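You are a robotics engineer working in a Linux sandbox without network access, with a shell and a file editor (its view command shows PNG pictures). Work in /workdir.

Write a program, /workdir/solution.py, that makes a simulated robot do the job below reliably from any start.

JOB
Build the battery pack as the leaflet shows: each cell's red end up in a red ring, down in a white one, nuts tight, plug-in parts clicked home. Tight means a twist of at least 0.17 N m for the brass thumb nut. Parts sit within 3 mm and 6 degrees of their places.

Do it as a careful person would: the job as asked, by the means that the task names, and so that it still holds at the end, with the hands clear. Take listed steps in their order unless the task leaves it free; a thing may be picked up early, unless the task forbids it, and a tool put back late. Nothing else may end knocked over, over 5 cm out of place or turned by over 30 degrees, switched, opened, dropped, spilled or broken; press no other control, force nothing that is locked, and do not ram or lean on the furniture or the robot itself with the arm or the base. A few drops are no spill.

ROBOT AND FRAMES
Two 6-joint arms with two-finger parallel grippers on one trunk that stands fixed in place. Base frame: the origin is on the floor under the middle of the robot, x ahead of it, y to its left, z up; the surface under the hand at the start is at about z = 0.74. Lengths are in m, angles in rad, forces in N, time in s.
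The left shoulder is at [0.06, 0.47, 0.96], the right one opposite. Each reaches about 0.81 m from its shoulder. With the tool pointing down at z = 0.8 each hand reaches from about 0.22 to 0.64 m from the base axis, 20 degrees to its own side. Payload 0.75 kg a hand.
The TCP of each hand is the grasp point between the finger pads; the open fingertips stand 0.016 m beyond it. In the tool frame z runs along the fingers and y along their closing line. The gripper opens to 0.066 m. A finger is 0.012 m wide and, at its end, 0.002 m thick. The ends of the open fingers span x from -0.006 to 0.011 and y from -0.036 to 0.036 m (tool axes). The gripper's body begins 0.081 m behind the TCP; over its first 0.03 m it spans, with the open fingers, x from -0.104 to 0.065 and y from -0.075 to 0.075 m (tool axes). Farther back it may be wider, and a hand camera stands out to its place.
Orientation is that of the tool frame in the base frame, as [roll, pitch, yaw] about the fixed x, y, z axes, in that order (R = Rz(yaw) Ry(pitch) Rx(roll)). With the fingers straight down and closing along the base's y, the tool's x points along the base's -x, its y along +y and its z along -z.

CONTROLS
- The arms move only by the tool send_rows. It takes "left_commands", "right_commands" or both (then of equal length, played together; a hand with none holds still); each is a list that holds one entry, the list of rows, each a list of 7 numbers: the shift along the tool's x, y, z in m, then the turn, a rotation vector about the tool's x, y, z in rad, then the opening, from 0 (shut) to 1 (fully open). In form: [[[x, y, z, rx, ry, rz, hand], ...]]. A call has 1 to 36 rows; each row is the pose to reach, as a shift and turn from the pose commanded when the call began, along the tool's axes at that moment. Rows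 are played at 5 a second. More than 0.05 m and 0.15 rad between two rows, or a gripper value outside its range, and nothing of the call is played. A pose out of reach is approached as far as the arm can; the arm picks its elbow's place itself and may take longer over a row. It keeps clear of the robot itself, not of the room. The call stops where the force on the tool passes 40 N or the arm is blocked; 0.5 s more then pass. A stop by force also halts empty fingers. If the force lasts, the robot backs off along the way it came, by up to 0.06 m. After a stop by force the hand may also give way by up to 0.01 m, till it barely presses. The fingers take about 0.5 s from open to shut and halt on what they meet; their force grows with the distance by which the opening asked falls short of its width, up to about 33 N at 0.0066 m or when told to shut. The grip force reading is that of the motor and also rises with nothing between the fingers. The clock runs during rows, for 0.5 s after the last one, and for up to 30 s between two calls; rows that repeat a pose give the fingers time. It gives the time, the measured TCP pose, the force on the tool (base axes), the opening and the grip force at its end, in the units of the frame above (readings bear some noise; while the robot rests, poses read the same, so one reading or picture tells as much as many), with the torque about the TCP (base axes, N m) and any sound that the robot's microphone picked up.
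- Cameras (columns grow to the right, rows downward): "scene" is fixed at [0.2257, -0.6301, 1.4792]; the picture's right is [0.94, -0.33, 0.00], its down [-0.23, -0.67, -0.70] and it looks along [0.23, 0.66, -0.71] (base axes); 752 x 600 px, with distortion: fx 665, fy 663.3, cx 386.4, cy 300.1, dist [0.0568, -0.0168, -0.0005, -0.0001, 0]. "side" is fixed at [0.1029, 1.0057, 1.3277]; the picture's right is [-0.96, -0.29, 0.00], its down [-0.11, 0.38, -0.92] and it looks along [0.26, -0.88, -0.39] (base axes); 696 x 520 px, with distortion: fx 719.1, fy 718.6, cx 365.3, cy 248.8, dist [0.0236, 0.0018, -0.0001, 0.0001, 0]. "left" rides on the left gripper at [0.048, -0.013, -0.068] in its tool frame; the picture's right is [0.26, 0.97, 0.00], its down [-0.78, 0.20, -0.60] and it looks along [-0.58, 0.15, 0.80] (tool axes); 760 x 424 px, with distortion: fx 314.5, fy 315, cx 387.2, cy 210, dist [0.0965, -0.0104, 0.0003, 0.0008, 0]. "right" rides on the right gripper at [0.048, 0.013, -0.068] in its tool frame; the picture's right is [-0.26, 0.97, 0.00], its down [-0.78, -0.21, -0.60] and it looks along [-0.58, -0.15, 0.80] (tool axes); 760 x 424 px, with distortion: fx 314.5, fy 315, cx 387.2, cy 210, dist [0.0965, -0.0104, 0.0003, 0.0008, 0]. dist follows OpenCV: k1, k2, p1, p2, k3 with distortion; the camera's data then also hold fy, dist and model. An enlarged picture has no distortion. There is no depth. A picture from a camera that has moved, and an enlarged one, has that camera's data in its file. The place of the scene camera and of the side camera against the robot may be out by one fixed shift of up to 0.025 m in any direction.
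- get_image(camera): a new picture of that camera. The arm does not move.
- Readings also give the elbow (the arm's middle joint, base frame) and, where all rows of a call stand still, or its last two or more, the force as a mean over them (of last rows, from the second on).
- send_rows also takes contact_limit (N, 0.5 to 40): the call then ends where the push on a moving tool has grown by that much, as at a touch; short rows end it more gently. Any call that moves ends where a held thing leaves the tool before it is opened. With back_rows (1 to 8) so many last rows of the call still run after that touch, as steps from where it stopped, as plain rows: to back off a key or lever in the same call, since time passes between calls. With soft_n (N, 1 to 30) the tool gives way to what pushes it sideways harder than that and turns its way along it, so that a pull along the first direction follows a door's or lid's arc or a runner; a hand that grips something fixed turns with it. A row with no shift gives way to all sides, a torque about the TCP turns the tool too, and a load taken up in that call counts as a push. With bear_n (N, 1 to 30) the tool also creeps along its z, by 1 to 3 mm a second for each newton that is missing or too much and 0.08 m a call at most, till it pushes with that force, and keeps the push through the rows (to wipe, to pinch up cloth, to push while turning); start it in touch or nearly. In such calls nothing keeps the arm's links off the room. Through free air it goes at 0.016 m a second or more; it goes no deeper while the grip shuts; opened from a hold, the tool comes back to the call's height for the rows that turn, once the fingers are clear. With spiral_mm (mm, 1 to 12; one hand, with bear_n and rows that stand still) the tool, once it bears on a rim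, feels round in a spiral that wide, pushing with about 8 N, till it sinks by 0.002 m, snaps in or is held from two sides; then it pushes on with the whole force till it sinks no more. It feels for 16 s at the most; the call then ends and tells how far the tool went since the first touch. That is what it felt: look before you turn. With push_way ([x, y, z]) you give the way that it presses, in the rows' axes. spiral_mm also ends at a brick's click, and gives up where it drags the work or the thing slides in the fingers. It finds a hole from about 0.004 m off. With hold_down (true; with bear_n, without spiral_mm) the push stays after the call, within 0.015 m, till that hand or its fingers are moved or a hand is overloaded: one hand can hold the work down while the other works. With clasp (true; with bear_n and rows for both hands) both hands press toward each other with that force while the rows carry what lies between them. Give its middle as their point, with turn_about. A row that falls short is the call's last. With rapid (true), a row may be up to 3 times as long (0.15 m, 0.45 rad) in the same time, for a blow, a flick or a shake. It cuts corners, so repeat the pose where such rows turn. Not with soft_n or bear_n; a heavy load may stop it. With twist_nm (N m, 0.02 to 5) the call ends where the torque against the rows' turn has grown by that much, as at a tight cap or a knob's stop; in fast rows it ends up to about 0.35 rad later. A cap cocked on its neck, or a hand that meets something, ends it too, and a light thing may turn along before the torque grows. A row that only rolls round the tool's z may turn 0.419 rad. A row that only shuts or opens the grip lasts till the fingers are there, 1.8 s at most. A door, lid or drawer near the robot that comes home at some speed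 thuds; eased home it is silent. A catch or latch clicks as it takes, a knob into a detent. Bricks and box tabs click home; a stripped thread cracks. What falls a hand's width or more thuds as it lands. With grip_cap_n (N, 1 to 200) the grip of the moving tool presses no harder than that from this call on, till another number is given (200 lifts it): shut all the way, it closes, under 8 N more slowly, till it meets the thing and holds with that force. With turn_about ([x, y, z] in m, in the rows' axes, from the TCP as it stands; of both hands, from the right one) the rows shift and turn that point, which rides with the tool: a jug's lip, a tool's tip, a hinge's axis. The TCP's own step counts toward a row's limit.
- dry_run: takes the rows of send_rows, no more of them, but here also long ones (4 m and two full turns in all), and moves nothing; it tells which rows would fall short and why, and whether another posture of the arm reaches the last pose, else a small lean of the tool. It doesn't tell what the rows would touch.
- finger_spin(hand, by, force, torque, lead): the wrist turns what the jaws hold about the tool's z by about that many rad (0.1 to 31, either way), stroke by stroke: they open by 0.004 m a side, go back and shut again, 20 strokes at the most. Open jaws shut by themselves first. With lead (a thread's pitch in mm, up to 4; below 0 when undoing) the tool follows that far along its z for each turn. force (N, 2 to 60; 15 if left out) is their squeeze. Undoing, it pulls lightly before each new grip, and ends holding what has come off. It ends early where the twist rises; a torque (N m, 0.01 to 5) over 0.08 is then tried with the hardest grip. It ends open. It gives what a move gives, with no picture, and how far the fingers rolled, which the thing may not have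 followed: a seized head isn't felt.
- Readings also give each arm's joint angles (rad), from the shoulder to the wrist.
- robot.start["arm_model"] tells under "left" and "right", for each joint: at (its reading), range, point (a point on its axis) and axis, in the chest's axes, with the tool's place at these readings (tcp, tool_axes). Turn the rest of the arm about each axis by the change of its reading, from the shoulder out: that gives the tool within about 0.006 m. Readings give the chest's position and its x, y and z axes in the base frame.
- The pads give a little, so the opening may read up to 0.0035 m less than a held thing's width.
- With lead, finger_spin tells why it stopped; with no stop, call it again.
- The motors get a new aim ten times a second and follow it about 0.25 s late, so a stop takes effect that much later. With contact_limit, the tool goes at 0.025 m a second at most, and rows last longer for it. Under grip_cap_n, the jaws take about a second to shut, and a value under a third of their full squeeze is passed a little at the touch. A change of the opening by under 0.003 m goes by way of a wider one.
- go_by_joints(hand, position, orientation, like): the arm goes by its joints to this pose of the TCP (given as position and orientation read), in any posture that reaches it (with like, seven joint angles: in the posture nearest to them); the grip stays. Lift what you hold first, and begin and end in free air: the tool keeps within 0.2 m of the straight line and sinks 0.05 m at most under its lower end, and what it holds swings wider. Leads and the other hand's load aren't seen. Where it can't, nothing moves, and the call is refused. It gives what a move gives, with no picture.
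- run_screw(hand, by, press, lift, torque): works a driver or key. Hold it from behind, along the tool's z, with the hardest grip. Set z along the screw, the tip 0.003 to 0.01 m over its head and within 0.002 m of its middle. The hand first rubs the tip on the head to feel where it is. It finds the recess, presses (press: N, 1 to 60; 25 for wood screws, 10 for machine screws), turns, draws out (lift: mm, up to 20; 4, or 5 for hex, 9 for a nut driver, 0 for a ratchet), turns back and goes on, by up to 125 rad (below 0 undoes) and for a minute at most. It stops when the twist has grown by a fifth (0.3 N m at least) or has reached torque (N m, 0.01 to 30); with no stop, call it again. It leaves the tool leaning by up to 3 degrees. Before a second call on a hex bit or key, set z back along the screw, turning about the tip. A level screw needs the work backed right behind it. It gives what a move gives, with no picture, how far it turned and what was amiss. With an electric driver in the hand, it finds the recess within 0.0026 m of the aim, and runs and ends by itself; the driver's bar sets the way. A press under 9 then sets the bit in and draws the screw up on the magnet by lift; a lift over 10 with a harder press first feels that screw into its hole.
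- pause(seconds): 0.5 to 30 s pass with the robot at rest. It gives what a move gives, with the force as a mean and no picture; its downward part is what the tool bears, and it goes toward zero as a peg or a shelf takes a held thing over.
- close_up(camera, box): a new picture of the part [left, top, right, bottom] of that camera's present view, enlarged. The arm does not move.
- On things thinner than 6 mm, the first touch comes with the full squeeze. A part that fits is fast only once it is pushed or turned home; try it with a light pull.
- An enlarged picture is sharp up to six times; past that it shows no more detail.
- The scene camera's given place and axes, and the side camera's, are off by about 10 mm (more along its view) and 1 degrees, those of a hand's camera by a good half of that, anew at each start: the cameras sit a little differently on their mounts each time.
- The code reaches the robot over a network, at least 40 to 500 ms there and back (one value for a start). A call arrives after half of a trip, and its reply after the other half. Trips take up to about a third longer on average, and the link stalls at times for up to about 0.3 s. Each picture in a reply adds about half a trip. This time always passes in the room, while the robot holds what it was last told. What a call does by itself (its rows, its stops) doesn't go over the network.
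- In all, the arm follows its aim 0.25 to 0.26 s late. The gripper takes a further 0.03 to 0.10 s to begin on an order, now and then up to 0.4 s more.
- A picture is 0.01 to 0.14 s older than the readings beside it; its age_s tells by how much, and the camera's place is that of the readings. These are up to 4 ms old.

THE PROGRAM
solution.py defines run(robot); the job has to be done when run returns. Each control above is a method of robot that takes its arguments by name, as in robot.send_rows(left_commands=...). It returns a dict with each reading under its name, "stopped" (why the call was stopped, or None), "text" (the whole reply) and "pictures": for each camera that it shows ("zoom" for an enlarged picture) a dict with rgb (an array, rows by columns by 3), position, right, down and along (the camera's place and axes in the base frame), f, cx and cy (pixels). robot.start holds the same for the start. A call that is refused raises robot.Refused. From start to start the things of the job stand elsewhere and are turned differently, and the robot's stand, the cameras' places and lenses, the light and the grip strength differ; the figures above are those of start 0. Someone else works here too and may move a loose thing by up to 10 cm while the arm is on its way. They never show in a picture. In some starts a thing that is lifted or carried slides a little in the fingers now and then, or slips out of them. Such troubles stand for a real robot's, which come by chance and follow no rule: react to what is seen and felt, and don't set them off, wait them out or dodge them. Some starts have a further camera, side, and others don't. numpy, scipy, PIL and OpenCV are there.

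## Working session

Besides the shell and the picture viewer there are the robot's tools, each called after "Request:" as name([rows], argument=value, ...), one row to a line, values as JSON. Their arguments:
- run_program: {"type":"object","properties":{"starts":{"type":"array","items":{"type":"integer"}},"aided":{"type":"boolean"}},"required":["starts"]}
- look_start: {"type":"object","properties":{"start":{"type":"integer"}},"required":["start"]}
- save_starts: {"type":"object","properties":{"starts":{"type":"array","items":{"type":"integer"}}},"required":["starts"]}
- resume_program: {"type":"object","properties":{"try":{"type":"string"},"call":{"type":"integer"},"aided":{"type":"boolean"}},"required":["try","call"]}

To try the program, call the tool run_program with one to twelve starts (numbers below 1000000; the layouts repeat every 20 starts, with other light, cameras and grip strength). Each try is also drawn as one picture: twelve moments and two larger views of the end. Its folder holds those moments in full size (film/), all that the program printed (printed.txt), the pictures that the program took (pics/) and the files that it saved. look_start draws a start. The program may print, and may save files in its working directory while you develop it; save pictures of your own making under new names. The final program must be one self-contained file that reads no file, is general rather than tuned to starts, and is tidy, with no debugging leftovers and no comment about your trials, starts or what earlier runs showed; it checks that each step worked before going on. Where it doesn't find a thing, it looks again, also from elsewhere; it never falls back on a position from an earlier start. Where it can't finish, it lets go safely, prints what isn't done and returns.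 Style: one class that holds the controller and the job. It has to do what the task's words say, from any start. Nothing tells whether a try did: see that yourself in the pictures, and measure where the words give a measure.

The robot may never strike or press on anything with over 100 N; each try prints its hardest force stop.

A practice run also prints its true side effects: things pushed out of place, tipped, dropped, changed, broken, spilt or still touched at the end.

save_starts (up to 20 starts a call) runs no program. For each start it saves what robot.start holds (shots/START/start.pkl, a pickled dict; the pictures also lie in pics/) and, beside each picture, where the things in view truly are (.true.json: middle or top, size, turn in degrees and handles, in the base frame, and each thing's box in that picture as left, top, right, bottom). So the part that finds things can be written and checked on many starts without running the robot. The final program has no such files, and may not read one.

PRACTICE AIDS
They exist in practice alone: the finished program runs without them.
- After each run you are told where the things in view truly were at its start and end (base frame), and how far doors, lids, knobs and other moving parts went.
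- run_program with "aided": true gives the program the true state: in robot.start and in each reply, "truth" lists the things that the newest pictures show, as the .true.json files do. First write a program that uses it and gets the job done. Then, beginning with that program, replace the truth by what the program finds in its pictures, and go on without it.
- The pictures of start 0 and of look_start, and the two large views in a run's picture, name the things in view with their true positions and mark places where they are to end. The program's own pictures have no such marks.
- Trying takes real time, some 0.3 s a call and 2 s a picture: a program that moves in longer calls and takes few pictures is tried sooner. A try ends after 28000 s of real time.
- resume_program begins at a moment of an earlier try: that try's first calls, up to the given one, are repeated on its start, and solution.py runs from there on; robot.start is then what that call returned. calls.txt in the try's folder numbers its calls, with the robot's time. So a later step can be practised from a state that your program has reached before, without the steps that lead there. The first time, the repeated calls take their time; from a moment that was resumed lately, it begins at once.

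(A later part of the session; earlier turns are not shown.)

View /workdir/v/m.png

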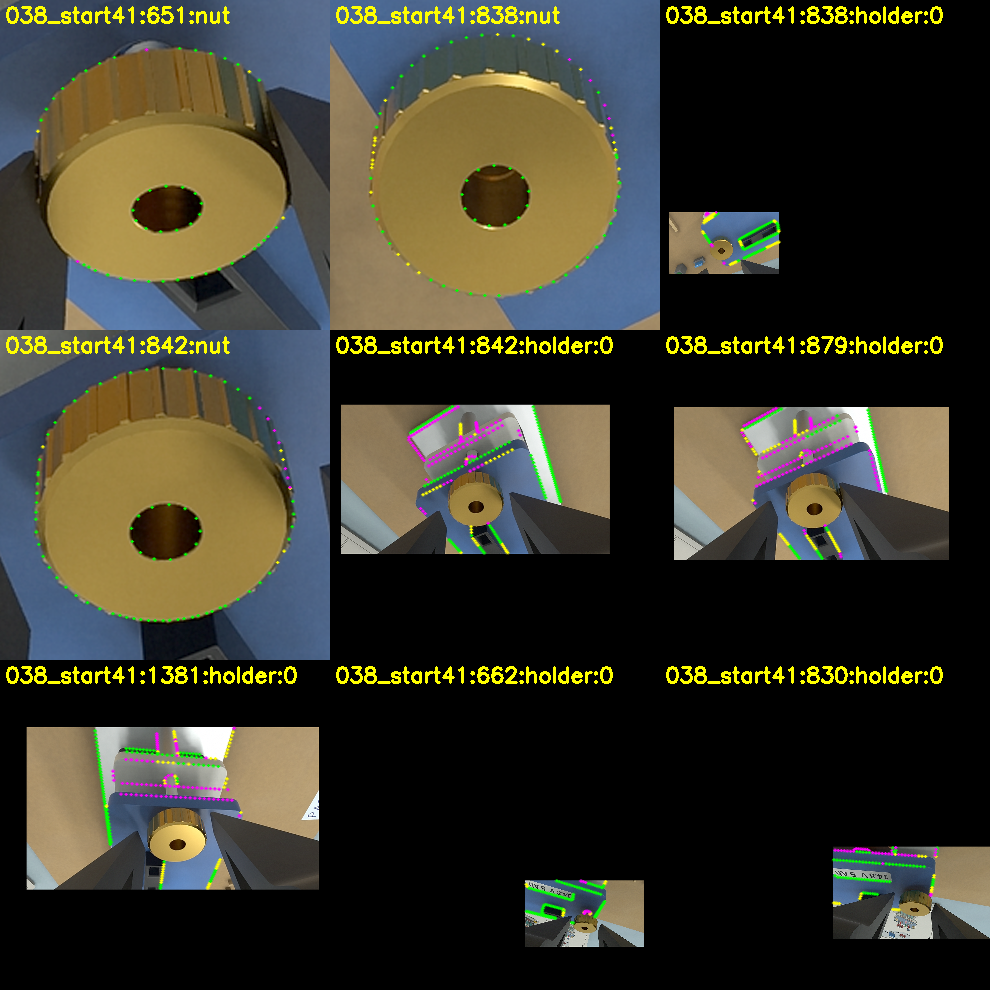

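```bash
cd /workdir; sed -n 485,522p runs/038_start41/log.txt | cut -c1-170; echo; sed -n 92,118p runs/038_start41/log.txt | cut -c1-170; ls runs/038_start41/film
```

```text
458 t885 SEAT grid [ 0.  0. 62.] 1.0
458 t885 hold grid right 0.26 59.0 24.0 180.0 [0.  0.  4.5]
461 t897 fit v0461 grid 0.99 304 [ 0.2  0.2 -0.3 -0.1  0.2 -0.1] [0.  0.1 0.1 0.1 0.2 0.1]
462 t900   step right 24.07 [-0.3  0.2 19.   0.3 -0.   0.3] [0.5, 1.2, 3.3]
463 t901   step right 10.47 [-1.4 -2.3  7.5 -0.5  0.2  0.1] [-2.5, -1.9, 3.5]
464 t902   step right 6.0 [-0.9 -1.4  1.4 -0.5  0.3  0. ] [-5.1, -3.4, 3.1]
465 t904   step right 2.0 [ 0.3 -0.4 -1.  -0.1 -0.1 -0.3] [-3.8, -3.2, 3.5]
466 t906 gripped grid 58.4
471 t922 pack v0471 0.93 1058 [ 0.3 -0.1 -0.2  0.  -0.   0.1] [0.2 0.1 0.3 0.1 0.2 0.1]
471 t922 base v0471 0.98 483 [-0. -0.  0. -0. -0. -0.] [0.1 0.1 0.2 0.1 0.1 0.1]
471 t922 fit v0471 grid 0.93 281 [ 0.7 -1.3  0.  -0.7 -0.1  0.2] [0.3 0.1 0.3 0.2 0.2 0.2]
471 t922 grip [ 1.3 -0.6 -1.4] [-23.8   0.1 -52.1]
472 t925   step right 7.87 [-0.1 -0.3  2.  -0.6  0.1 -0. ] [-0.5, 0.3, 2.3]
473 t926   step right 2.0 [ 0.3  0.   0.6 -0.6  0.1 -0.1] [1.0, -0.8, 1.8]
475 t927 pack v0475 0.91 976 [-0.6 -0.1 -0.4  0.1 -0.   0. ] [0.2 0.1 0.3 0.1 0.2 0.1]
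475 t927 base v0475 0.98 466 [-0.  0.  0. -0. -0. -0.] [0.1 0.1 0.2 0.1 0.1 0.1]
475 t927 fit v0475 grid 0.93 284 [-0.5 -0.  -0.3 -0.1 -0.   0. ] [0.4 0.1 0.3 0.2 0.2 0.2]
475 t927 grip [ 1.4 -0.1 -1.2] [-23.9   0.1 -52.1]
476 t930   step right 6.54 [-0.3 -0.1  5.9 -0.6  0.4  0.1] [-1.1, -0.4, 2.4]
477 t931   step right 3.23 [ 0.5  0.3  3.9 -0.4  0.1  0.2] [-0.3, 0.4, 2.9]
478 t933   step right 2.5 [-0.1 -0.5  1.4 -0.2  0.4 -0. ] [0.3, 0.9, 2.6]
479 t934   step right 2.0 [ 0.5 -0.2 -0.9 -0.1  0.2  0. ] [-0.6, -0.1, 2.4]
479 t934 entry
480 t936   step right 2.5 [ 0.2 -0.3  0.1 -0.2  0.3 -0.1] [1.4, 0.9, 3.7]
481 t937   step right 6.0 [-0.1 -0.4 34.4 -0.2  0.5 -0.1] [-3.0, -2.2, 1.7]
482 t938   step right 6.0 [ 0.9  0.2 29.6 -0.1  0.2 -0.2] [0.4, 0.2, 1.5]
483 t940   step right 6.0 [ 0.1  0.5 23.3 -0.1 -0.   0.1] [1.8, 0.5, 2.6]
484 t941   step right 6.0 [ 0.1  0.1 17.5 -0.  -0.1  0.1] [0.4, -0.3, 1.8]
485 t942   step right 6.0 [-0.4 -0.4 10.8 -0.2  0.3 -0.2] [-6.1, -4.1, 1.3]
486 t944   step right 5.96 [ 0.1  0.2  5.3 -0.1  0.1  0.2] [0.9, -0.1, 2.3]
487 t945   step right 3.0 [ 0.  -0.1  2.2 -0.1  0.   0. ] [1.0, 0.5, 4.0]
488 t947   step right 2.22 [ 0.1 -0.   1.5 -0.1  0.   0. ] [2.5, -0.5, 4.4]
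489 t948   step right 2.0 [ 0.4  0.3  1.4  0.1 -0.   0.1] [-0.1, 0.0, 7.5]
494 t958 pack v0494 0.9 569 [ 0.3  0.4 -0.8  0.1 -0.1 -0.1] [0.1 0.1 0.2 0.1 0.1 0.1]
494 t958 base v0494 0.95 172 [-0.   0.  -0.1 -0.  -0.  -0. ] [0.1 0.2 0.2 0.1 0.1 0.1]
494 t958 fit v0494 grid 0.96 232 [ 0.   0.2  0.1  0.  -0.1  0.2] [0.1 0.1 0.2 0.2 0.2 0.1]
494 t958 CHECKPOINT seat8 time 957.6 real 1148 cpu 73
494 t958 SEAT plate [-30.   0.  13.] 1.0

88 t182   step right 8.32 [-2.4  0.2 -1.8 -0.1  0.6  0. ] [-0.1, 1.0, 3.2]
89 t182 fit v0089 cell 0.82 99 [-0.  -0.   0.  -0.1  0.   0. ] [0.2 0.2 0.1 0.2 0.2 1.5]
89 t182 grip [10.5  0.1 14.1] [27.   0.2 50.5]
89 t182 pack v0089 0.98 193 [ 0.1 -0.2 -0.2 -0.1  0.1 -0. ] [0.1 0.1 0.2 0.1 0.1 0.1]
89 t182 base v0089 0.98 193 [-0.  0.  0. -0.  0. -0.] [0.1 0.1 0.1 0.1 0.1 0.1]
90 t185   step right 5.11 [-1.6 -1.7  2.5 -0.6  0.9  0. ] [-6.2, -5.1, 2.1]
91 t186   step right 2.5 [-0.   0.   1.7 -0.1  0.5 -0. ] [-3.2, -3.6, 1.8]
92 t187   step right 2.0 [ 1.1  0.7  1.5  0.   0.1 -0.1] [1.1, 0.4, 4.9]
92 t187 entry
93 t189   step right 3.02 [ 1.1  1.   5.5  0.   0.1 -0.1] [0.7, 0.3, 5.5]
94 t190   step right 3.01 [ 0.9  1.4  2.   0.2 -0.1 -0.1] [2.9, 2.1, 3.4]
95 t192   step right 2.02 [ 0.7  1.4 -1.3  0.4 -0.3 -0.1] [4.0, 4.2, 1.7]
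96 t193   step right 6.0 [ 0.2  0.9 13.9 -0.  -0.2  0.5] [-1.6, -1.4, 3.6]
97 t194   step right 6.0 [ 0.4  0.8  6.9 -0.   0.   0.1] [1.5, 1.1, 2.9]
98 t196   step right 3.78 [ 0.3  0.9  4.9  0.2  0.  -0.2] [-7.2, -6.6, 4.7]
99 t197   step right 3.0 [ 0.2  0.9  4.8  0.2  0.  -0.3] [2.9, 3.9, 8.2]
100 t198   step right 3.0 [ 0.5  0.9  4.8 -0.  -0.2  0.2] [-8.2, -7.3, 9.4]
103 t204 REPLY send_rows stopped in row 5 (right hand): the force on the tool passed its limit at 40 N (the readings are from after the stop); the commanded pose is now t
104 t205 REPLY go_by_joints None | ['stops so far: 1, the hardest at 40 N']
106 t207 fit v0106 cell 0.8 98 [ 0.1  0.2 -2.1  2.1 -1.8  0. ] [0.2 0.2 0.1 0.2 0.2 1.5]
106 t207 grip [10.3  0.2 16.6] [24.5  0.4 51.8]
106 t207 pack v0106 0.66 55 [-4.2 -3.3 -1.7 -0.1 -0.   0.2] [0.3 0.5 0.9 0.2 0.2 0.3]
106 t207 base v0106 0.68 56 [-0.  -0.2  0.   0.  -0.   0.3] [0.1 0.2 0.3 0.1 0.1 0.3]
107 t209   step right 19.53 [ 1.5  0.6 23.5  0.6 -0.4  0. ] [1.3, 0.5, 2.3]
108 t211   step right 12.95 [ 0.3  0.5 11.2  0.2 -0.2 -0.1] [0.9, 1.2, 3.2]
109 t212   step right 10.0 [ 0.4 -0.2  1.8 -0.1 -0.1 -0.2] [0.4, 0.4, 3.2]
110 t214   step right 2.0 [-0.7 -1.4 -4.1 -0.5  0.   0.2] [-8.3, -7.9, 0.5]
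00_0s.png
01_95s.png
02_156s.png
03_308s.png
04_599s.png
05_827s.png
06_1131s.png
07_1398s.png
08_1914s.png
09_2616s.png
10_2901s.png
11_3219s.png
```

```bash
cd /workdir; cat src/p6*
```

```text
# ---------------------------------------------------------------------------- the job

TABLE = 0.74
COUNTS = {"cell": 8, "grid": 1, "plate": 2, "cover": 1, "nut": 2, "board": 1, "fuse": 1, "probe": 1}

ATTEMPTS = 5
APPROACH, RELEASE, RISE = 5 * MM, 2.5 * MM, 45 * MM
STROKE, PITCH, NUT_DOWN = 90 * DEG, 1 * MM, 1.1 * MM
# The twist (N m) that ends each stroke on a nut that is nearly down; a weak grip slips before the higher ones.
TWISTS, PROOFS = [0.26] * 7 + [0.22] * 2, [0.2] * 2 + [0.175] * 6
RELAY_SPOTS = [(0.385, 0), (0.385, 0.06), (0.385, -0.06), (0.345, 0.03), (0.345, -0.03), (0.42, 0.1), (0.42, -0.14)]
RETRIES = [(0, 0), (0, 0), (0.8, 0), (-0.8, 0), (0, 0.8), (0, -0.8)]
SLIM, WIDE, FASTENED = ("fuse", "probe"), ("grid", "cover"), ("nut", "board", "fuse", "probe")
# For each joint (rad): how far the command has to lead it against gravity, how far that varies in free air, the
# lead against friction, the step below which friction is left alone, and how freely it takes out a small miss.
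SAG = 1e-3 * np.array([0, -16, -8, 0, 0, 0])
SLACK = 1e-3 * np.array([6, 8, 13, 11, 12, 12])
FRICTION = 1e-3 * np.array([1.5, 12, 8, 4, 3, 3])
SLIGHT = 1e-3 * np.array([0.8, 2.5, 5, 4, 4, 5])
NIMBLE = 1e-3 * np.array([20, 3, 5, 10, 15, 30])


class PackBuilder:
    """Drives the two arms by what their cameras show and builds the pack."""

    def __init__(self, robot):
        self.robot, start = robot, robot.start
        chest = frame(start["chest position"], squared(start["chest axes"]))
        self.left, self.right = self.arms = [
            Record(side=side, chain=make_chain(start["arm_model"][side], chest), errors=np.zeros(18),
                   eye=None, lens=None, mat=COLOURS["mat"], held=None, grip=None, set_down=None,
                   opening=SPAN, adrift=True, free_sag=SAG)
            for side in ("left", "right")]
        self.take_readings(start)
        for arm in self.arms:
            arm.camera = inverse(arm.tool) @ make_view(start["pictures"][arm.side]).pose
        self.level, self.holder, self.home, self.last_seen = TABLE, None, None, None
        self.parts, self.stands, self.seats, self.clicks = [], [], [], 0

    # ------------------------------------------------------------------------ readings and rows

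    def call(self, control, **arguments):
        reply = getattr(self.robot, control)(**arguments)
        self.take_readings(reply)
        self.clicks += any(line.startswith("heard") and ("snap" in line or "click" in line) for line in reply["text"].splitlines())
        return reply

    def check_loads(self):
        for arm in self.arms:
            if arm.held and arm.width < arm.held_width - 3 * MM:
                part, arm.held = arm.held, None
                self.forget(part, "slipped from the fingers")

    def forget(self, part, why):
        """Drop a part from what is known, so that it is looked for again."""
        self.parts = [other for other in self.parts if other is not part]
        self.last_seen = part.pose[:3, 3]
        raise RuntimeError(f"the {part.kind} {why}")

    def take_readings(self, reply):
        for arm in self.arms:
            if arm.side + "_position" in reply:
                axes = Rotation.from_euler("xyz", reply[arm.side + "_orientation"]).as_matrix()
                arm.width, arm.joints = reply[arm.side + "_gripper_width"], list(reply[arm.side + "_joint angles"])
                self.update_pose(arm, frame(reply[arm.side + "_position"], axes))

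    def update_pose(self, arm, tool):
        arm.tool, arm.angles = tool, joint_angles(arm.chain, tool)
        arm.pose = hand_pose(arm.chain, arm.errors, arm.angles)
        if arm.held:
            arm.held.pose = arm.pose @ arm.grip

    def other(self, arm):
        return self.left if arm is self.right else self.right

    def angles_for(self, arm, pose):
        return hand_angles(arm.chain, arm.errors, pose)

    def ease_at(self, arm, *poses):
        return min(ease(arm.chain, self.angles_for(arm, pose)) for pose in poses)

    def send(self, arm, aims, **options):
        """Play tool poses as rows, with more between them where they lie too far apart."""
        aims = [pose for last, aim in zip([arm.sent] + aims, aims) for pose in self.line(last, aim, 48 * MM, 0.145)]
        for first in range(0, len(aims), 36):
            changes = [inverse(arm.sent) @ aim for aim in aims[first:first + 36]]
            rows = [np.r_[change[:3, 3], turn_vector(change), arm.opening / SPAN].tolist() for change in changes]
            reply = self.call("send_rows", **{arm.side + "_commands": [rows]}, **options)
            arm.sent = aims[first:first + 36][-1]
            if reply["stopped"]:
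                arm.sent, arm.adrift = self.led(arm, arm.angles), True
                break
        self.check_loads()
        return reply

    def take_aim(self, arm):
        """Make the commanded pose known, at the start or after the robot has steered by itself. Needs free air."""
        arm.sag, arm.ways, arm.adrift = arm.free_sag, np.zeros(6), False
        arm.sent = forward(arm.chain, arm.angles + arm.sag)
        self.call("go_by_joints", hand=arm.side, position=arm.sent[:3, 3].tolist(), like=arm.joints,
                  orientation=Rotation.from_matrix(arm.sent[:3, :3]).as_euler("xyz").tolist())

    def led(self, arm, angles):
        """The pose to command so that the soft joints come to these angles."""
        return forward(arm.chain, angles + arm.sag + arm.ways * FRICTION)

    def drive(self, arm, path, learning=1.0, **options):
        """Take the arm through these angles; a share of what the move falls short by is added to the next."""
        aims, last = [], arm.angles
        for angles in path:
            moves = np.abs(angles - last) > SLIGHT
            arm.ways, last = np.where(moves, np.sign(angles - last), arm.ways), np.where(moves, angles, last)
            aims.append(self.led(arm, angles))
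        reply = self.send(arm, aims + aims[-1:], **options)
        if not reply["stopped"]:
            arm.sag = (arm.sag + learning * (path[-1] - arm.angles)).clip(SAG - 0.04, SAG + 0.04)
        return reply

    def line(self, start, end, stride, swing=None):
        """Poses along the straight way between two poses."""
        step = offset(start, end)
        number = int(max(length(step[:3]) / stride, length(step[3:]) / (swing or min(0.11, 8 * stride)))) + 1
        return [motion(step * k / number, start[:3, 3]) @ start for k in range(1, number + 1)]

    def sweep(self, arm, start, end, stride):
        """Poses on a straight way, with the hand turning as the joints allow."""
        first, last = self.angles_for(arm, start), self.angles_for(arm, end)
        turning = [hand_pose(arm.chain, arm.errors, angles) for angles in np.linspace(first, last, 9)]
        angle = 8 * max(length(offset(a, b)[3:]) for a, b in zip(turning, turning[1:]))
        number = int(max((length(end[:3, 3] - start[:3, 3]) + 0.1 * angle) / stride, 3.3 * 0.1 * angle / stride)) + 1
        return [frame(position, hand_pose(arm.chain, arm.errors, angles)[:3, :3]) for position, angles in
                zip(np.linspace(start[:3, 3], end[:3, 3], number + 1), np.linspace(first, last, number + 1))][1:]

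    def glide(self, arm, goal, stride=6 * MM, **options):
        path = [self.angles_for(arm, pose) for pose in self.line(arm.pose, goal, stride)]
        return self.drive(arm, path, **options)

    def correction(self, arm, goal, points, back):
        """The small change of the nimble joints that takes out the points' miss across the way back."""
        def misses(pose):
            miss = np.cross(place(goal, points) - place(pose, points), back)
            return np.r_[miss.ravel() / len(points) ** 0.5, offset(pose, goal)[3:] * 0.03]

        now = misses(arm.pose)
        rates = np.array([now - misses(hand_pose(arm.chain, arm.errors, arm.angles + nudge)) for nudge in np.diag(NIMBLE)])
        return NIMBLE * np.linalg.solve(rates @ rates.T + (0.2 * MM) ** 2 * np.eye(6), rates @ now)

    def close_in(self, arm, goal, least, points=np.zeros((1, 3)), back=EZ, most=25 * MM, patience=2):
        """Come up to the goal in ever shorter steps that steer the points onto their line; gives the gap that stays.

        The big joints never turn back on this way, so their friction does not throw the hand about."""
        def gap_left():
            return (place(arm.pose, points) - place(goal, points)).mean(0) @ back

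        stalls, sag, clicks = 0, arm.sag, self.clicks
        while stalls < patience and gap_left() > 1 * MM and self.clicks == clicks:
            gap = gap_left()
            step = min(max(0.55 * gap, least), max(gap, 2 * MM), most)
            here, there = frame(gap * back) @ goal, frame((gap - step) * back) @ goal
            if step > 9 * MM:
                self.glide(arm, there)
            else:
                change = self.angles_for(arm, there) - self.angles_for(arm, here) + 0.8 * self.correction(arm, goal, points, back)
                self.drive(arm, [arm.angles + share * change for share in (0.5, 1)])
            stalls, sag = (stalls + 1, sag) if gap - gap_left() < 0.35 * step else (0, arm.sag)
            self.note("  step", arm.side, step / MM, -steps(goal @ inverse(arm.pose), place(arm.pose, points).mean(0)) / U6, self.reply[arm.side + "_force"])
        arm.sag = sag
        return gap_left()

    def set_opening(self, arm, width):
        arm.opening = float(np.clip(width, 0, SPAN))
        self.send(arm, [arm.sent] * 2)

    def rest(self, arm, width=None, **options):
        """Stay put with no joint pulling either way, and set the opening."""
        arm.ways, arm.sag = np.zeros(6), arm.sag.clip(arm.free_sag - SLACK, arm.free_sag + SLACK)
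        arm.opening = arm.opening if width is None else float(np.clip(width, 0, SPAN))
        return self.send(arm, [self.led(arm, arm.angles)] * (1 if width is None else 5), **options)

    # ------------------------------------------------------------------------ getting about

    def bodies(self, *but):
        known = [self.holder] * (self.holder is not None) + self.stands + self.parts
        return [body for body in known if not any(body is skipped for skipped in but)]

    def room(self, pose, points, *but):
        """How far a hand at this pose, and the points that go with it, keep from the mat and from all on it."""
        points, bodies = place(pose, points), self.bodies(*but)
        tall = np.concatenate([np.zeros((0, 3))] + [corners(body) for body in bodies if body.pose[2, 3] + body.model.radius > self.level + 0.05])
        return min(points[:, 2].min() - self.level, clearance(points, bodies),
                   clearance(tall, [Record(model=PALM, pose=pose)]) - 4 * MM, 0.05)

    def outline(self, arm):
        """Points all over a hand and what it holds, in the hand's frame."""
        points = hand_points(max(arm.width, arm.opening))
        return np.r_[points, place(arm.grip, arm.held.model.corners)] if arm.held else points

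    def travel(self, arm, goal, alone=True):
        """Take the hand and what it holds to a pose in free air, over whatever is in the way."""
        if arm.adrift:
            self.take_aim(arm)
        points, carried = self.outline(arm), [each.held for each in self.arms]
        top = max(arm.pose[2, 3], goal[2, 3])
        routes = [(arm.pose, goal)] + [tuple(raised(end, top + rise - end[2, 3]) for end in (arm.pose, goal))
                                       for rise in np.arange(0, 0.2, 0.02)]
        for start, end in routes:
            crossing = [start] + self.sweep(arm, start, end, 12 * MM)
            if all(self.room(pose, points, *carried) > 14 * MM for pose in crossing):
                break
        else:
            raise RuntimeError("there is no free way for the hand")
        other = self.other(arm)
        gap = min(length(place(pose, -0.11 * EZ) - place(other.pose, -0.11 * EZ)) for pose in crossing)
        if alone and gap < 0.29:
            self.park(other)
        poses = self.line(arm.pose, start, 20 * MM) if start[2, 3] > arm.pose[2, 3] else []
        poses += self.sweep(arm, start, end, 35 * MM) + (self.line(end, goal, 20 * MM) if end[2, 3] > goal[2, 3] else [])
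        reply = self.drive(arm, [self.angles_for(arm, pose) for pose in poses])
        if reply["stopped"] or length(offset(arm.pose, goal)[:3]) > 25 * MM:
            raise RuntimeError(f"the {arm.side} hand was held up")
        arm.free_sag = (arm.free_sag + arm.sag) / 2

    def rise(self, arm, height=RISE):
        """Take the hand straight up, and once more if it has fallen short."""
        goal = raised(arm.pose, height)
        if not self.glide(arm, goal)["stopped"] and goal[2, 3] - arm.pose[2, 3] > 10 * MM:
            self.glide(arm, goal)

    def park(self, arm):
        shoulder = arm.chain.shoulder
        goal = pointing([shoulder[0] + 0.3, 0.72 * shoulder[1], self.level + 0.2], 0, 0)
        if arm.held:
            goal[:3, :3] = arm.pose[:3, :3]
        if length(goal[:3, 3] - arm.pose[:3, 3]) > 20 * MM:
            self.travel(arm, goal, alone=False)

    def outward(self, arm, point):
        return bearing(point - arm.chain.shoulder)

    def vantage(self, arm, point, yaw, tilt, distance, ahead=18 * DEG, aside=0):
        """The hand's pose from which its camera sees the point clear of the fingers."""
        pose = pointing(0, yaw, tilt)
        sight = unit(np.array([-np.tan(ahead), np.tan(aside), 1]))
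        pose[:3, 3] = point - pose[:3, :3] @ (arm.eye[:3, 3] + distance * sight)
        return pose

    def face(self, arm, point, yaws, distance, least_tilt=0, alone=True):
        """Bring the camera to look at the point, from one of the yaws and as steeply as the arm can."""
        for tilt in np.arange(least_tilt, 50 * DEG, 5 * DEG):
            for yaw in yaws:
                goal = self.vantage(arm, point, yaw, tilt, distance)
                if self.ease_at(arm, goal) > 0.2 and self.room(goal, hand_points(arm.opening)) > 15 * MM:
                    self.travel(arm, goal, alone)
                    return True
        return False

    # ------------------------------------------------------------------------ looking

    def look(self, arm, points=None, margin=10 * MM):
        """A picture from the hand's camera, enlarged to the points if there are any."""
        if points is not None:
            local = place(inverse(arm.pose @ arm.eye), points)
            flat = (local[:, :2] / np.maximum(local[:, 2:], 0.02)).clip(-1.2, 1.2)
            pixels = arm.lens.centre + arm.lens.focal * flat * (1 + arm.lens.bulge * length(flat)[:, None] ** 2)
            scale = arm.lens.focal / local[:, 2].mean()
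            half = np.maximum(np.ptp(pixels, axis=0) / 2 + scale * margin, arm.lens.size * scale * MM / 12)
            middle = (pixels.min(0) + pixels.max(0)) / 2
            box = np.r_[(middle - half).clip(0, arm.lens.size * 0.8), (middle + half).clip(arm.lens.size * 0.2, arm.lens.size)]
            picture = self.call("close_up", camera=arm.side, box=box.astype(int).tolist())["pictures"]["zoom"]
        else:
            picture = self.call("get_image", camera=arm.side)["pictures"][arm.side]
        view = make_view(picture)
        self.update_pose(arm, view.pose @ inverse(arm.camera))
        view.pose = arm.pose @ arm.eye
        hide_fingers(view, arm.pose, arm.width, (1, -1))
        other = self.other(arm)
        if (place(inverse(view.pose) @ other.pose, on_finger(KNUCKLE, 1, 0))[:, 2] > 0.02).all():
            beside = place(inverse(other.pose), view.pose[:3, 3])[1]
            hide_fingers(view, other.pose, other.width, [side for side in (1, -1) if side * beside > 0.04 or not other.held])
        return view

    def fit(self, view, bodies, spread, doubt=None, pivot=None, least=0.45):
        """Fit the bodies to the view and, where it bears that out, move them there."""
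        pivot = bodies[0].pose[:3, 3] if pivot is None else pivot
        result = align(view, bodies, self.bodies(*bodies), pivot, spread)
        if doubt and result.share < 0.8:
            farther = align(view, bodies, self.bodies(*bodies), pivot, spread, doubt)
            result = farther if farther.count > 1.15 * result.count else result
        result.good = result.share > least and result.count > 12
        self.note("fit", view.name, bodies[0].kind, result.share, round(result.count), steps(result.change, pivot) / U6, np.sqrt(np.diag(result.spread)) / U6)
        for body in bodies if result.good else ():
            body.pose = result.change @ body.pose
        return result

    def find_camera(self, arm):
        """Learn from the fingers in a picture how the camera sits on the hand."""
        for attempt in range(4):
            picture = self.call("get_image", camera=arm.side)["pictures"][arm.side]
            view = make_view(picture)
            view.pose = inverse(TIPS) @ arm.camera
            hand, share = fit_fingers(view, arm.width)
            if share > 0.6:
                arm.eye = inverse(hand) @ view.pose
                arm.lens = Record(focal=view.focal, centre=view.centre, bulge=picture["dist"][0],
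                                  size=np.array(view.usable.shape[::-1]))
                return
            self.travel(arm, pointing([0.3 + 0.03 * attempt, 0.4 * arm.chain.shoulder[1], self.level + 0.2], 0, 0))
        raise RuntimeError(f"the {arm.side} camera does not show the fingers")

    def spots(self, near=None):
        """Places on the table to look at, row by row or outwards from a point."""
        spots = [np.array([x, y, self.level]) for x in (0.38, 0.5, 0.29) for y in (0.2, 0.1, 0, -0.13, -0.27, -0.38, 0.3)]
        return spots if near is None else sorted(spots, key=lambda spot: length(spot + 0.06 * EX - near))

    def find_holder(self):
        arm = self.right
        for spot in self.spots(np.array([0.55, -0.02, self.level])):
            if not self.face(arm, spot, [0, self.outward(arm, spot)], 0.33):
                continue
            view = self.look(arm)
            guess = Record(kind="holder", model=holder_model(["white"] * 8), pose=holder_guess(view, self.level))
            if guess.pose is None or not self.fit(view, [guess], leeway(12, 4), (12 * MM, 4 * DEG * EZ)).good:
                continue
            self.holder = read_holder(view, guess.pose)
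            if self.holder:
                self.holder.pose = upright(self.holder.pose[:3, 3], bearing(self.holder.pose[:3, 0]))
                return
        raise RuntimeError("the holder was not found")

    def calibrate(self, arm, number):
        """Learn the arm's errors from views of the holder in widely different postures."""
        centre, sights = place(self.holder.pose, 25 * MM * EZ), []
        goals = [self.vantage(arm, centre, self.outward(arm, centre) + yaw * DEG, tilt * DEG, distance, aside=aside * DEG)
                 for yaw in range(-75, 76, 15) for tilt in (-10, 0, 10, 20, 30, 40)
                 for distance in (0.23, 0.28, 0.33) for aside in (-25, 0, 25)]
        goals = [goal for goal in goals if self.ease_at(arm, goal) > 0.2 and 0.14 < goal[2, 3] - self.level < 0.25
                 and goal[0, 3] < centre[0] + 0.02 and goal[1, 3] * np.sign(arm.chain.shoulder[1]) > -0.06]
        postures = np.array([self.angles_for(arm, goal) for goal in goals]) * (3, 2, 2, 1, 1, 0.6)
        order = [length(postures - postures.mean(0)).argmin()]
        while len(order) < min(number + 4, len(goals)):
            order.append(length(postures[:, None] - postures[order]).min(1).argmax())
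        for index in order[:1] + sorted(order[1:number], key=lambda k: postures[k, 5]) + order[number:]:
            self.travel(arm, goals[index])
            doubt = (35 * MM, 9 * DEG * EZ) if not sights else (15 * MM, 4 * DEG * EZ)
            view, seen = self.look(arm, corners(self.holder), doubt[0]), Record(**vars(self.holder))
            result = align(view, [seen], [], centre, leeway(20, 5), doubt)
            self.note("cal", arm.side, round(result.share, 2), steps(result.change, centre) / np.r_[[MM] * 3, [DEG] * 3])
            if result.share > 0.5:
                seen.pose = result.change @ seen.pose
                lever = np.eye(6)
                lever[:3, 3:] = np.cross(arm.pose[:3, 3] - centre, np.eye(3))
                sights.append(Record(angles=arm.angles, hand=inverse(seen.pose) @ arm.pose, weight=np.linalg.inv(
                    np.linalg.cholesky(lever @ result.spread @ lever.T + leeway(0.2, 0.08)))))
                self.solve_errors(arm, sights)
                centre = place(self.holder.pose, 25 * MM * EZ)
                colours = colours_at(view, place(seen.pose, np.insert(rim(oblong(190, 115), 5 * MM)[0], 2, 0, axis=1)))
                arm.mat = np.median(colours, axis=0) if len(sights) == 1 else arm.mat
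            if len(sights) == number:
                return
        if len(sights) < 4:
            raise RuntimeError(f"the {arm.side} camera does not show the holder well enough")

    def solve_errors(self, arm, sights):
        """Fit the arm's errors to the sights; the right arm's also settle where the holder stands."""
        sizes = np.r_[ERROR_SIZES, np.array([0.05, 0.05, 0.05, 0, 0, 0.2]) * (arm is self.right)]
        holder = self.holder.pose

        def misses(scaled):
            values = scaled * sizes
            moved = motion(values[18:], holder[:3, 3]) @ holder
            return np.concatenate([sight.weight @ offset(hand_pose(arm.chain, values[:18], sight.angles), moved @ sight.hand)
                                   for sight in sights] + [scaled])

        result = least_squares(misses, np.r_[arm.errors / ERROR_SIZES, np.zeros(6)], loss="soft_l1", f_scale=3, max_nfev=8)
        self.note("rms", np.sqrt((result.fun[:-24] ** 2).mean()).round(2))
        values = result.x * sizes
        arm.errors, self.holder.pose = values[:18], motion(values[18:], holder[:3, 3]) @ holder
        self.level = self.holder.pose[2, 3]
        self.update_pose(arm, arm.tool)

    def missing(self, kind):
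        return COUNTS[kind] - sum(part.kind == kind for part in self.parts)

    def survey(self, arm):
        """Take note of the parts in the hand's view that are not known yet."""
        view = self.look(arm)
        for kind in COUNTS:
            for pose in sightings(view, kind, self.level, arm.mat) if self.missing(kind) else ():
                if clearance(pose[None, :3, 3], [self.holder] + self.parts) < 6 * MM:
                    continue
                trials = [Record(kind=kind, model=MODELS[kind], pose=pose @ upright(0, yaw), seat=None)
                          for yaw in ((0, np.pi) if kind in ("cover", "board") else (0,))]
                spread = leeway((4, 4, 5), (3, 3, 8)) if kind in WIDE and self.seats else leeway((4, 4, 1), (0.5, 0.5, 8))
                results = [self.fit(view, [trial], spread, (6 * MM, 5 * DEG * EZ), least=0.4) for trial in trials]
                result, part = max(zip(results, trials), key=lambda pair: pair[0].share)
                self.note("seen", kind, part.pose[:3, 3] / MM, round(bearing(part.pose[:3, 1]) / DEG), [round(r.share, 2) for r in results])
                if result.good and self.missing(kind):
                    self.parts.append(part)
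                    if kind in STANDS and not self.seats:
                        self.stands.append(Record(model=STANDS[kind], pose=part.pose))

    def search_parts(self, kinds, near=None):
        """Look over the table until no part of these kinds is missing; tells whether that came about."""
        for swing in (0, 1):
            for spot in self.spots(near):
                if not any(self.missing(kind) for kind in kinds):
                    return True
                arm = self.left if spot[1] > 0 else self.right
                if not arm.held and self.face(arm, spot, [swing * self.outward(arm, spot)], 0.33 - 0.05 * swing):
                    self.survey(arm)
        return not any(self.missing(kind) for kind in kinds)

    def prepare(self):
        for arm in self.arms:
            self.find_camera(arm)
        self.find_holder()
        self.calibrate(self.right, 8)
        self.calibrate(self.left, 6)
        self.search_parts(COUNTS)
```

```bash
cd /workdir; cat tools/show.py; grep -n "v1[34][0-9][0-9] " runs/038_start41/log.txt | grep pack | tail -12; python3 -c "
from PIL import Image
im=Image.open('runs/038_start41/film/11_3219s.png'); print(im.size)"; python3 tools/show.py 038_start41 2 1.0 1425 1451 2>&1 | tail -3
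```

```text
exec(open('/workdir/tools/lib.py').read())
# show.py run cols scale v1 v2:kind run/v3:kind ...
ims=[]
for a in sys.argv[4:]:
    r=sys.argv[1]
    if '/' in a: r,a=a.split('/')
    run=glob.glob('/workdir/runs/%s'%r)[0] if os.path.isdir('/workdir/runs/'+r) else glob.glob('/workdir/runs/%s*'%r)[0]
    n,_,kind=a.partition(':')
    v=loadv('%s/v%04d.pkl'%(run,int(n)))
    if kind:
        bs=[b for b in v.bodies if b.kind in kind.split(',') or kind=='all']; im=overlay(v,bs,[b for b in v.bodies if not any(b is c for c in bs)])
    else: im=v.rgb[:,:,::-1].copy()
    ims.append(label(im,n))
mont(ims,int(sys.argv[2]),sc=float(sys.argv[3]))
1438:1376 t3039 pack v1376 0.59 147 [ 0.1  0.2  1.4  0.6  0.  -0.1] [0.1 0.1 0.2 0.1 0.1 0.1]
1443:1381 t3050 pack v1381 0.59 145 [-0.2  0.   1.5  0.6  0.  -0.1] [0.1 0.1 0.2 0.1 0.1 0.1]
1460:1395 t3079 pack v1395 0.55 92 [ 1.4  2.   1.6 -0.8  0.4  0.6] [0.1 0.1 0.1 0.2 0.2 0.2]
1466:1398 t3083 pack v1398 0.52 73 [-1.9 -1.   1.7  0.5 -0.3 -0.4] [0.1 0.1 0.1 0.2 0.2 0.2]
1485:1419 t3128 pack v1419 0.68 235 [ 0.3  1.5  1.3 -1.1  0.6  0.7] [0.3 0.1 0.3 0.2 0.1 0.2]
1487:1420 t3128 pack v1420 0.62 124 [ 1.3  0.9 -0.8  0.   0.1 -0.2] [0.  0.2 0.1 0.2 0.2 0.1]
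1493:1424 t3133 pack v1424 0.65 230 [-1.4 -0.8  1.6 -1.   0.7  0.4] [0.2 0.1 0.2 0.1 0.1 0.1]
1495:1425 t3133 pack v1425 0.66 123 [ 1.4  0.  -0.5 -0.4  0.  -0.5] [0.  0.2 0.1 0.2 0.2 0.1]
1514:1444 t3178 pack v1444 0.44 398 [ 0.2  0.1  0.9 -0.3  0.2  0.3] [0.2 0.3 0.3 0.2 0.2 0.1]
1516:1445 t3178 pack v1445 0.55 390 [ 0.  -1.1  0.8 -0.7  0.2  0.4] [0.2 0.1 0.2 0.2 0.2 0.1]
1522:1449 t3187 pack v1449 0.43 355 [-0.2  1.4  1.  -0.   0.2 -0.2] [0.2 0.3 0.3 0.1 0.1 0.1]
1524:1450 t3187 pack v1450 0.42 306 [ 0.2 -1.3  0.7 -0.4 -0.  -0.2] [0.1 0.1 0.2 0.1 0.2 0.1]
(640, 400)
  File "<string>", line 54, in loadv
  File "<string>", line 20, in loadv
FileNotFoundError: [Errno 2] No such file or directory: '/workdir/runs/038_start41/v1451.pkl'
```

```bash
cd /workdir; python3 tools/show.py 038_start41 2 1.0 1419 1444 1381 842 2>&1 | tail -3; cat src/p2*
```

```text
# ---------------------------------------------------------------------------- the parts

COLOURS = {
    "mat": (132, 106, 74), "black": (36, 36, 38), "red": (185, 55, 52), "white": (190, 190, 186),
    "alloy": (165, 165, 170), "steel": (140, 138, 135), "yellow": (195, 160, 40), "teal": (55, 165, 170),
    "blue": (45, 80, 155), "sky": (50, 130, 205), "brass": (175, 135, 45), "bore": (70, 42, 15), "copper": (200, 112, 58),
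    "green": (38, 105, 44), "navy": (32, 58, 100), "board": (160, 38, 36), "grey": (88, 90, 96),
}
OPPONENT = np.array([[1 / 3, 1 / 3, 1 / 3], [1.2, -1.2, 0], [0.5, 0.5, -1]], np.float32)
PAINTS = list(COLOURS)
PAINT_COLOURS = np.array([np.multiply(COLOURS[name], shade) for name in PAINTS for shade in (1, 0.68)]) @ OPPONENT.T


def disc(diameter, x=0, y=0):
    return tuple(MM * np.array([x, y, diameter / 2, diameter / 2, diameter / 2]))


def oblong(long_side, short_side, x=0, y=0, corner=0):
    return tuple(MM * np.array([x, y, long_side / 2, short_side / 2, corner]))


def rim(shape, spacing):
    """Points along a shape's rim, with its direction at each."""
    x, y, half_x, half_y, corner = shape
    if corner >= max(half_x, half_y):
        angle = np.linspace(0, 2 * np.pi, int(max(12, 2 * np.pi * corner / spacing)), endpoint=False)
        out = np.c_[np.cos(angle), np.sin(angle)]
        return out * corner + (x, y), out[:, ::-1] * (-1, 1)
    points, ways = [], []
    for way, half, aside in (((1, 0), half_x, half_y), ((0, 1), half_y, half_x)):
        number = int(max(2, 2 * (half - corner) / spacing))
        along = ((np.arange(number) + 0.5) / number * 2 - 1) * (half - corner - 0.3 * MM)
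        for side in (1, -1):
            points.append(np.outer(along, way) + side * aside * np.array(way[::-1]) + (x, y))
            ways.append(np.tile(way, (number, 1)))
    return np.concatenate(points), np.concatenate(ways)


def solid(paint, shape, bottom, top, holes=(), edges="top bottom walls holes"):
    """An upright prism; edges names those of its edges that are looked for in pictures."""
    return Record(paint=paint, shape=shape, bottom=bottom * MM, top=top * MM, holes=list(holes), edges=edges)


def mark(paint, shape, height, holes=()):
    return solid(paint, shape, height - 0.05, height + 0.05, holes, "top holes")


def model(spacing, *solids):
    """A part made of prisms, with points on its edges every so many millimetres."""
    points, ways, outer = [np.zeros((0, 3))], [np.zeros((0, 3))], []
    for piece in solids:
        rims = [(piece.shape, getattr(piece, face)) for face in ("top", "bottom") if face in piece.edges]
        rims += [(hole, piece.top) for hole in piece.holes if "holes" in piece.edges]
        for shape, height in rims:
            flat, way = rim(shape, spacing * MM)
            points.append(np.c_[flat, np.full(len(flat), height)])
            ways.append(np.c_[way, np.zeros(len(way))])
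        number = int(max(2, (piece.top - piece.bottom) / (spacing * MM))) * ("walls" in piece.edges)
        piece.levels = piece.bottom + (np.arange(number) + 0.5) / max(number, 1) * (piece.top - piece.bottom)
        outer += [(x, y, z) for x, y in rim(piece.shape, 8 * MM)[0] for z in (piece.bottom, piece.top)]
    return Record(solids=solids, points=np.concatenate(points), ways=np.concatenate(ways),
                  corners=np.array(outer), radius=length(outer).max() + 4 * MM)


POCKETS = [(x, y) for x in (-43, -17, 17, 43) for y in (-17, 17)]
STUDS = (-72, 72)
RING_LEVEL = 32


def holder_model(ring_paints):
    return model(
        2.5, solid("alloy", oblong(171.2, 95.3), 0, 9.3, edges="top bottom"),
        solid("black", oblong(117.7, 65.5, corner=4), 9.3, RING_LEVEL, [disc(19, *pocket) for pocket in POCKETS],
              "top bottom walls"),
        solid("yellow", oblong(22, 11.8, -62, -40, 1), 9.3, 18.1),
        *(mark(paint, disc(25, *pocket), RING_LEVEL, [disc(21, *pocket)]) for paint, pocket in zip(ring_paints, POCKETS)),
        *(solid("steel", disc(12, x), 9.3, 61.5, edges="top walls") for x in STUDS),
        *(solid("steel", disc(5.9, x), 61.5, 105, edges="walls") for x in STUDS))


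MODELS = {
    "cell": model(1.5, solid("teal", disc(18.25), -31.5, 31.5),
                  solid("red", disc(15), 31.5, 32.3, edges="top"), solid("steel", disc(6.8), 32.3, 32.8, edges="top"),
                  solid("steel", disc(12.7), -31.8, -31.5, edges="bottom")),
    "grid": model(2.5, solid("white", oblong(164, 59, corner=5), 0.15, 7.85,
                             [disc(19.1, *pocket) for pocket in POCKETS] + [disc(7, x) for x in STUDS]),
                  *(solid("white", disc(5, x), 7.85, 21, edges="top walls") for x, _ in POCKETS[::2])),
    "plate": model(1.5, solid("copper", oblong(44, 52, corner=4), 0, 2.8, [disc(6.1, x) for x in (-13, 13)]),
                   solid("black", oblong(10.4, 41.3), 2.8, 14.7)),
    "cover": model(2, solid("blue", oblong(164, 59, corner=5), 0.15, 7.85,
                            [disc(6.9, x) for x in STUDS] + [disc(5.6, 0, -14)]),
                   mark("white", oblong(40.2, 9.1, -33.9, -18), 7.9),
                   solid("black", oblong(37.2, 9.1, 33.3, 8), 7.85, 17),
                   solid("black", oblong(20.6, 7.1, -36, 8), 7.85, 17)),
    "nut": model(1.5, solid("brass", disc(24.4), 4.4, 12), solid("brass", disc(12), 0, 4.4, edges=""),
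                 solid("brass", disc(22.6), 12, 13, edges="top"), mark("bore", disc(6.55), 13)),
    "board": model(1.2, solid("board", oblong(46, 30), -1.5, 0), solid("alloy", oblong(29.9, 9.85, 0, 8), 0, 7.05, edges="top"),
                   solid("black", oblong(12.6, 5, -11), -11.2, -1.5, edges=""),
                   solid("black", oblong(7.5, 5, 12), -11.2, -1.5, edges="")),
    "fuse": model(0.8, solid("navy", oblong(18.4, 4.4), 6.7, 16.3, edges="bottom walls"),
                  solid("navy", oblong(19.1, 5.1), 16.3, 18.6, edges="walls"), mark("sky", oblong(19.1, 5.1), 18.65),
                  *(solid("steel", oblong(5.2, 1, x), 0, 6.7, edges="bottom walls") for x in (-4.65, 4.65))),
    "probe": model(1, solid("green", disc(13), 24, 43.2), solid("steel", disc(5), 0, 24, edges="")),
}

# How high above the mat a part's frame lies in the supply, and what it rests on there (in its own frame).
REST = {"cell": 9.3, "grid": 10, "plate": 0, "cover": 10, "nut": 0, "board": 13.8, "fuse": 4, "probe": 2}
RAILS = model(3, *(solid("mat", oblong(6, 70, x), -10, 0) for x in (-60, 60)))
STANDS = {"grid": RAILS, "cover": RAILS,
          "board": model(3, solid("grey", oblong(42, 14), -13.8, -4)),
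          "fuse": model(3, solid("grey", oblong(25.4, 11.9), -4, 5.9)),
          "probe": model(3, solid("grey", oblong(17.6, 17.6), -2, 24))}


def holds(width, places, bearings, drawback=0):
    """Ways to grip a part: the width between the pads, their middle (mm) and the hand's bearing, in the part's frame."""
    return [(width * MM, MM * np.array(middle), yaw * DEG, drawback) for middle in places for yaw in bearings]


ALL_ROUND = range(0, 360, 15)
LYING = frame(axes=turn(np.pi / 2 * EY))
SLAB_HOLDS = holds(59, [(0, 0, 4.5)], (0, 180)) + holds(59, [(x, 0, 8.5) for x in (0, 15, -15)], (0, 180), 0.8)
HOLDS = {
    "cell": holds(18.25, [(0, 0, 0)], (0, 180)),
    "grid": SLAB_HOLDS,
    "cover": SLAB_HOLDS,
    "plate": holds(10.4, [(0, y, 11.5) for y in (0, 11, -11)], (90, 270)) + holds(41.3, [(0, 0, 11)], (0, 180), 0.2),
    "nut": holds(24, [(0, 0, 9.5)], ALL_ROUND),
    "board": holds(30, [(0, 8, 6.5)], (90, 270)) + holds(10, [(0, 8, 6.5)], (0, 180), 0.2),
    "fuse": holds(19, [(0, 0, 17)], (90, 270)) + holds(5, [(0, 0, 17)], (0, 180), 0.2),
    "probe": holds(13, [(0, 0, 38)], ALL_ROUND),
}


def fitting(base, turns, entry, points):
    """How a part goes in: what carries it, the turns (degrees) that leave it the same, how high above its seat it
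    first meets anything, and the points of it (mm) that have to line up."""
    return Record(base=base, turns=np.array(turns) * DEG, entry=entry * MM, points=MM * np.array(points, float))


FITTINGS = {
    "cell": fitting("holder", ALL_ROUND, 21.5, [(0, 0, -32)]),
    "grid": fitting("holder", (0, 180), 43, [(x, 0, 0) for x in STUDS]),
    "plate": fitting("grid", (0, 180), 9, [(x, 0, 0) for x in (-13, 13)]),
    "cover": fitting("holder", (0,), 15, [(x, 0, 0) for x in STUDS]),
    "nut": fitting("holder", ALL_ROUND, 7, [(0, 0, 0)]),
    "board": fitting("cover", (0,), 7, [(x, 0, -11) for x in (-11, 12)]),
    "fuse": fitting("cover", (0, 180), 7, [(x, 0, 0) for x in (-5, 5)]),
    "probe": fitting("cover", ALL_ROUND, 24, [(0, 0, 0)]),
}
# The seats that follow the cells', in the leaflet's order, each in the frame of what carries it (mm).
SEATS = [("grid", (0, 0, 62)), ("plate", (-30, 0, 13)), ("plate", (30, 0, 13)), ("cover", (0, 0, 90)),
         ("nut", (STUDS[0], 0, 98)), ("nut", (STUDS[1], 0, 98)),
         ("board", (34, 8, 21)), ("fuse", (-36.2, 8, 10.3)), ("probe", (0, -14, -16))]


def corners(body):
    return place(body.pose, body.model.corners)


def clearance(points, bodies):
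    """The least distance from the points to the bodies, below zero where they go in."""
    least = np.inf
    for body in bodies:
        local = place(inverse(body.pose), points[length(points - body.pose[:3, 3]) < body.model.radius + 0.05])
        for piece in body.model.solids if len(local) else ():
            x, y, half_x, half_y, corner = piece.shape
            out = np.abs(local[:, :2] - (x, y)) - (half_x - corner, half_y - corner)
            aside = length(np.maximum(out, 0)) + np.minimum(out.max(1), 0) - corner
            out = np.c_[aside, np.maximum(piece.bottom - local[:, 2], local[:, 2] - piece.top)]
            least = min(least, (length(np.maximum(out, 0)) + np.minimum(out.max(1), 0)).min())
    return least
```

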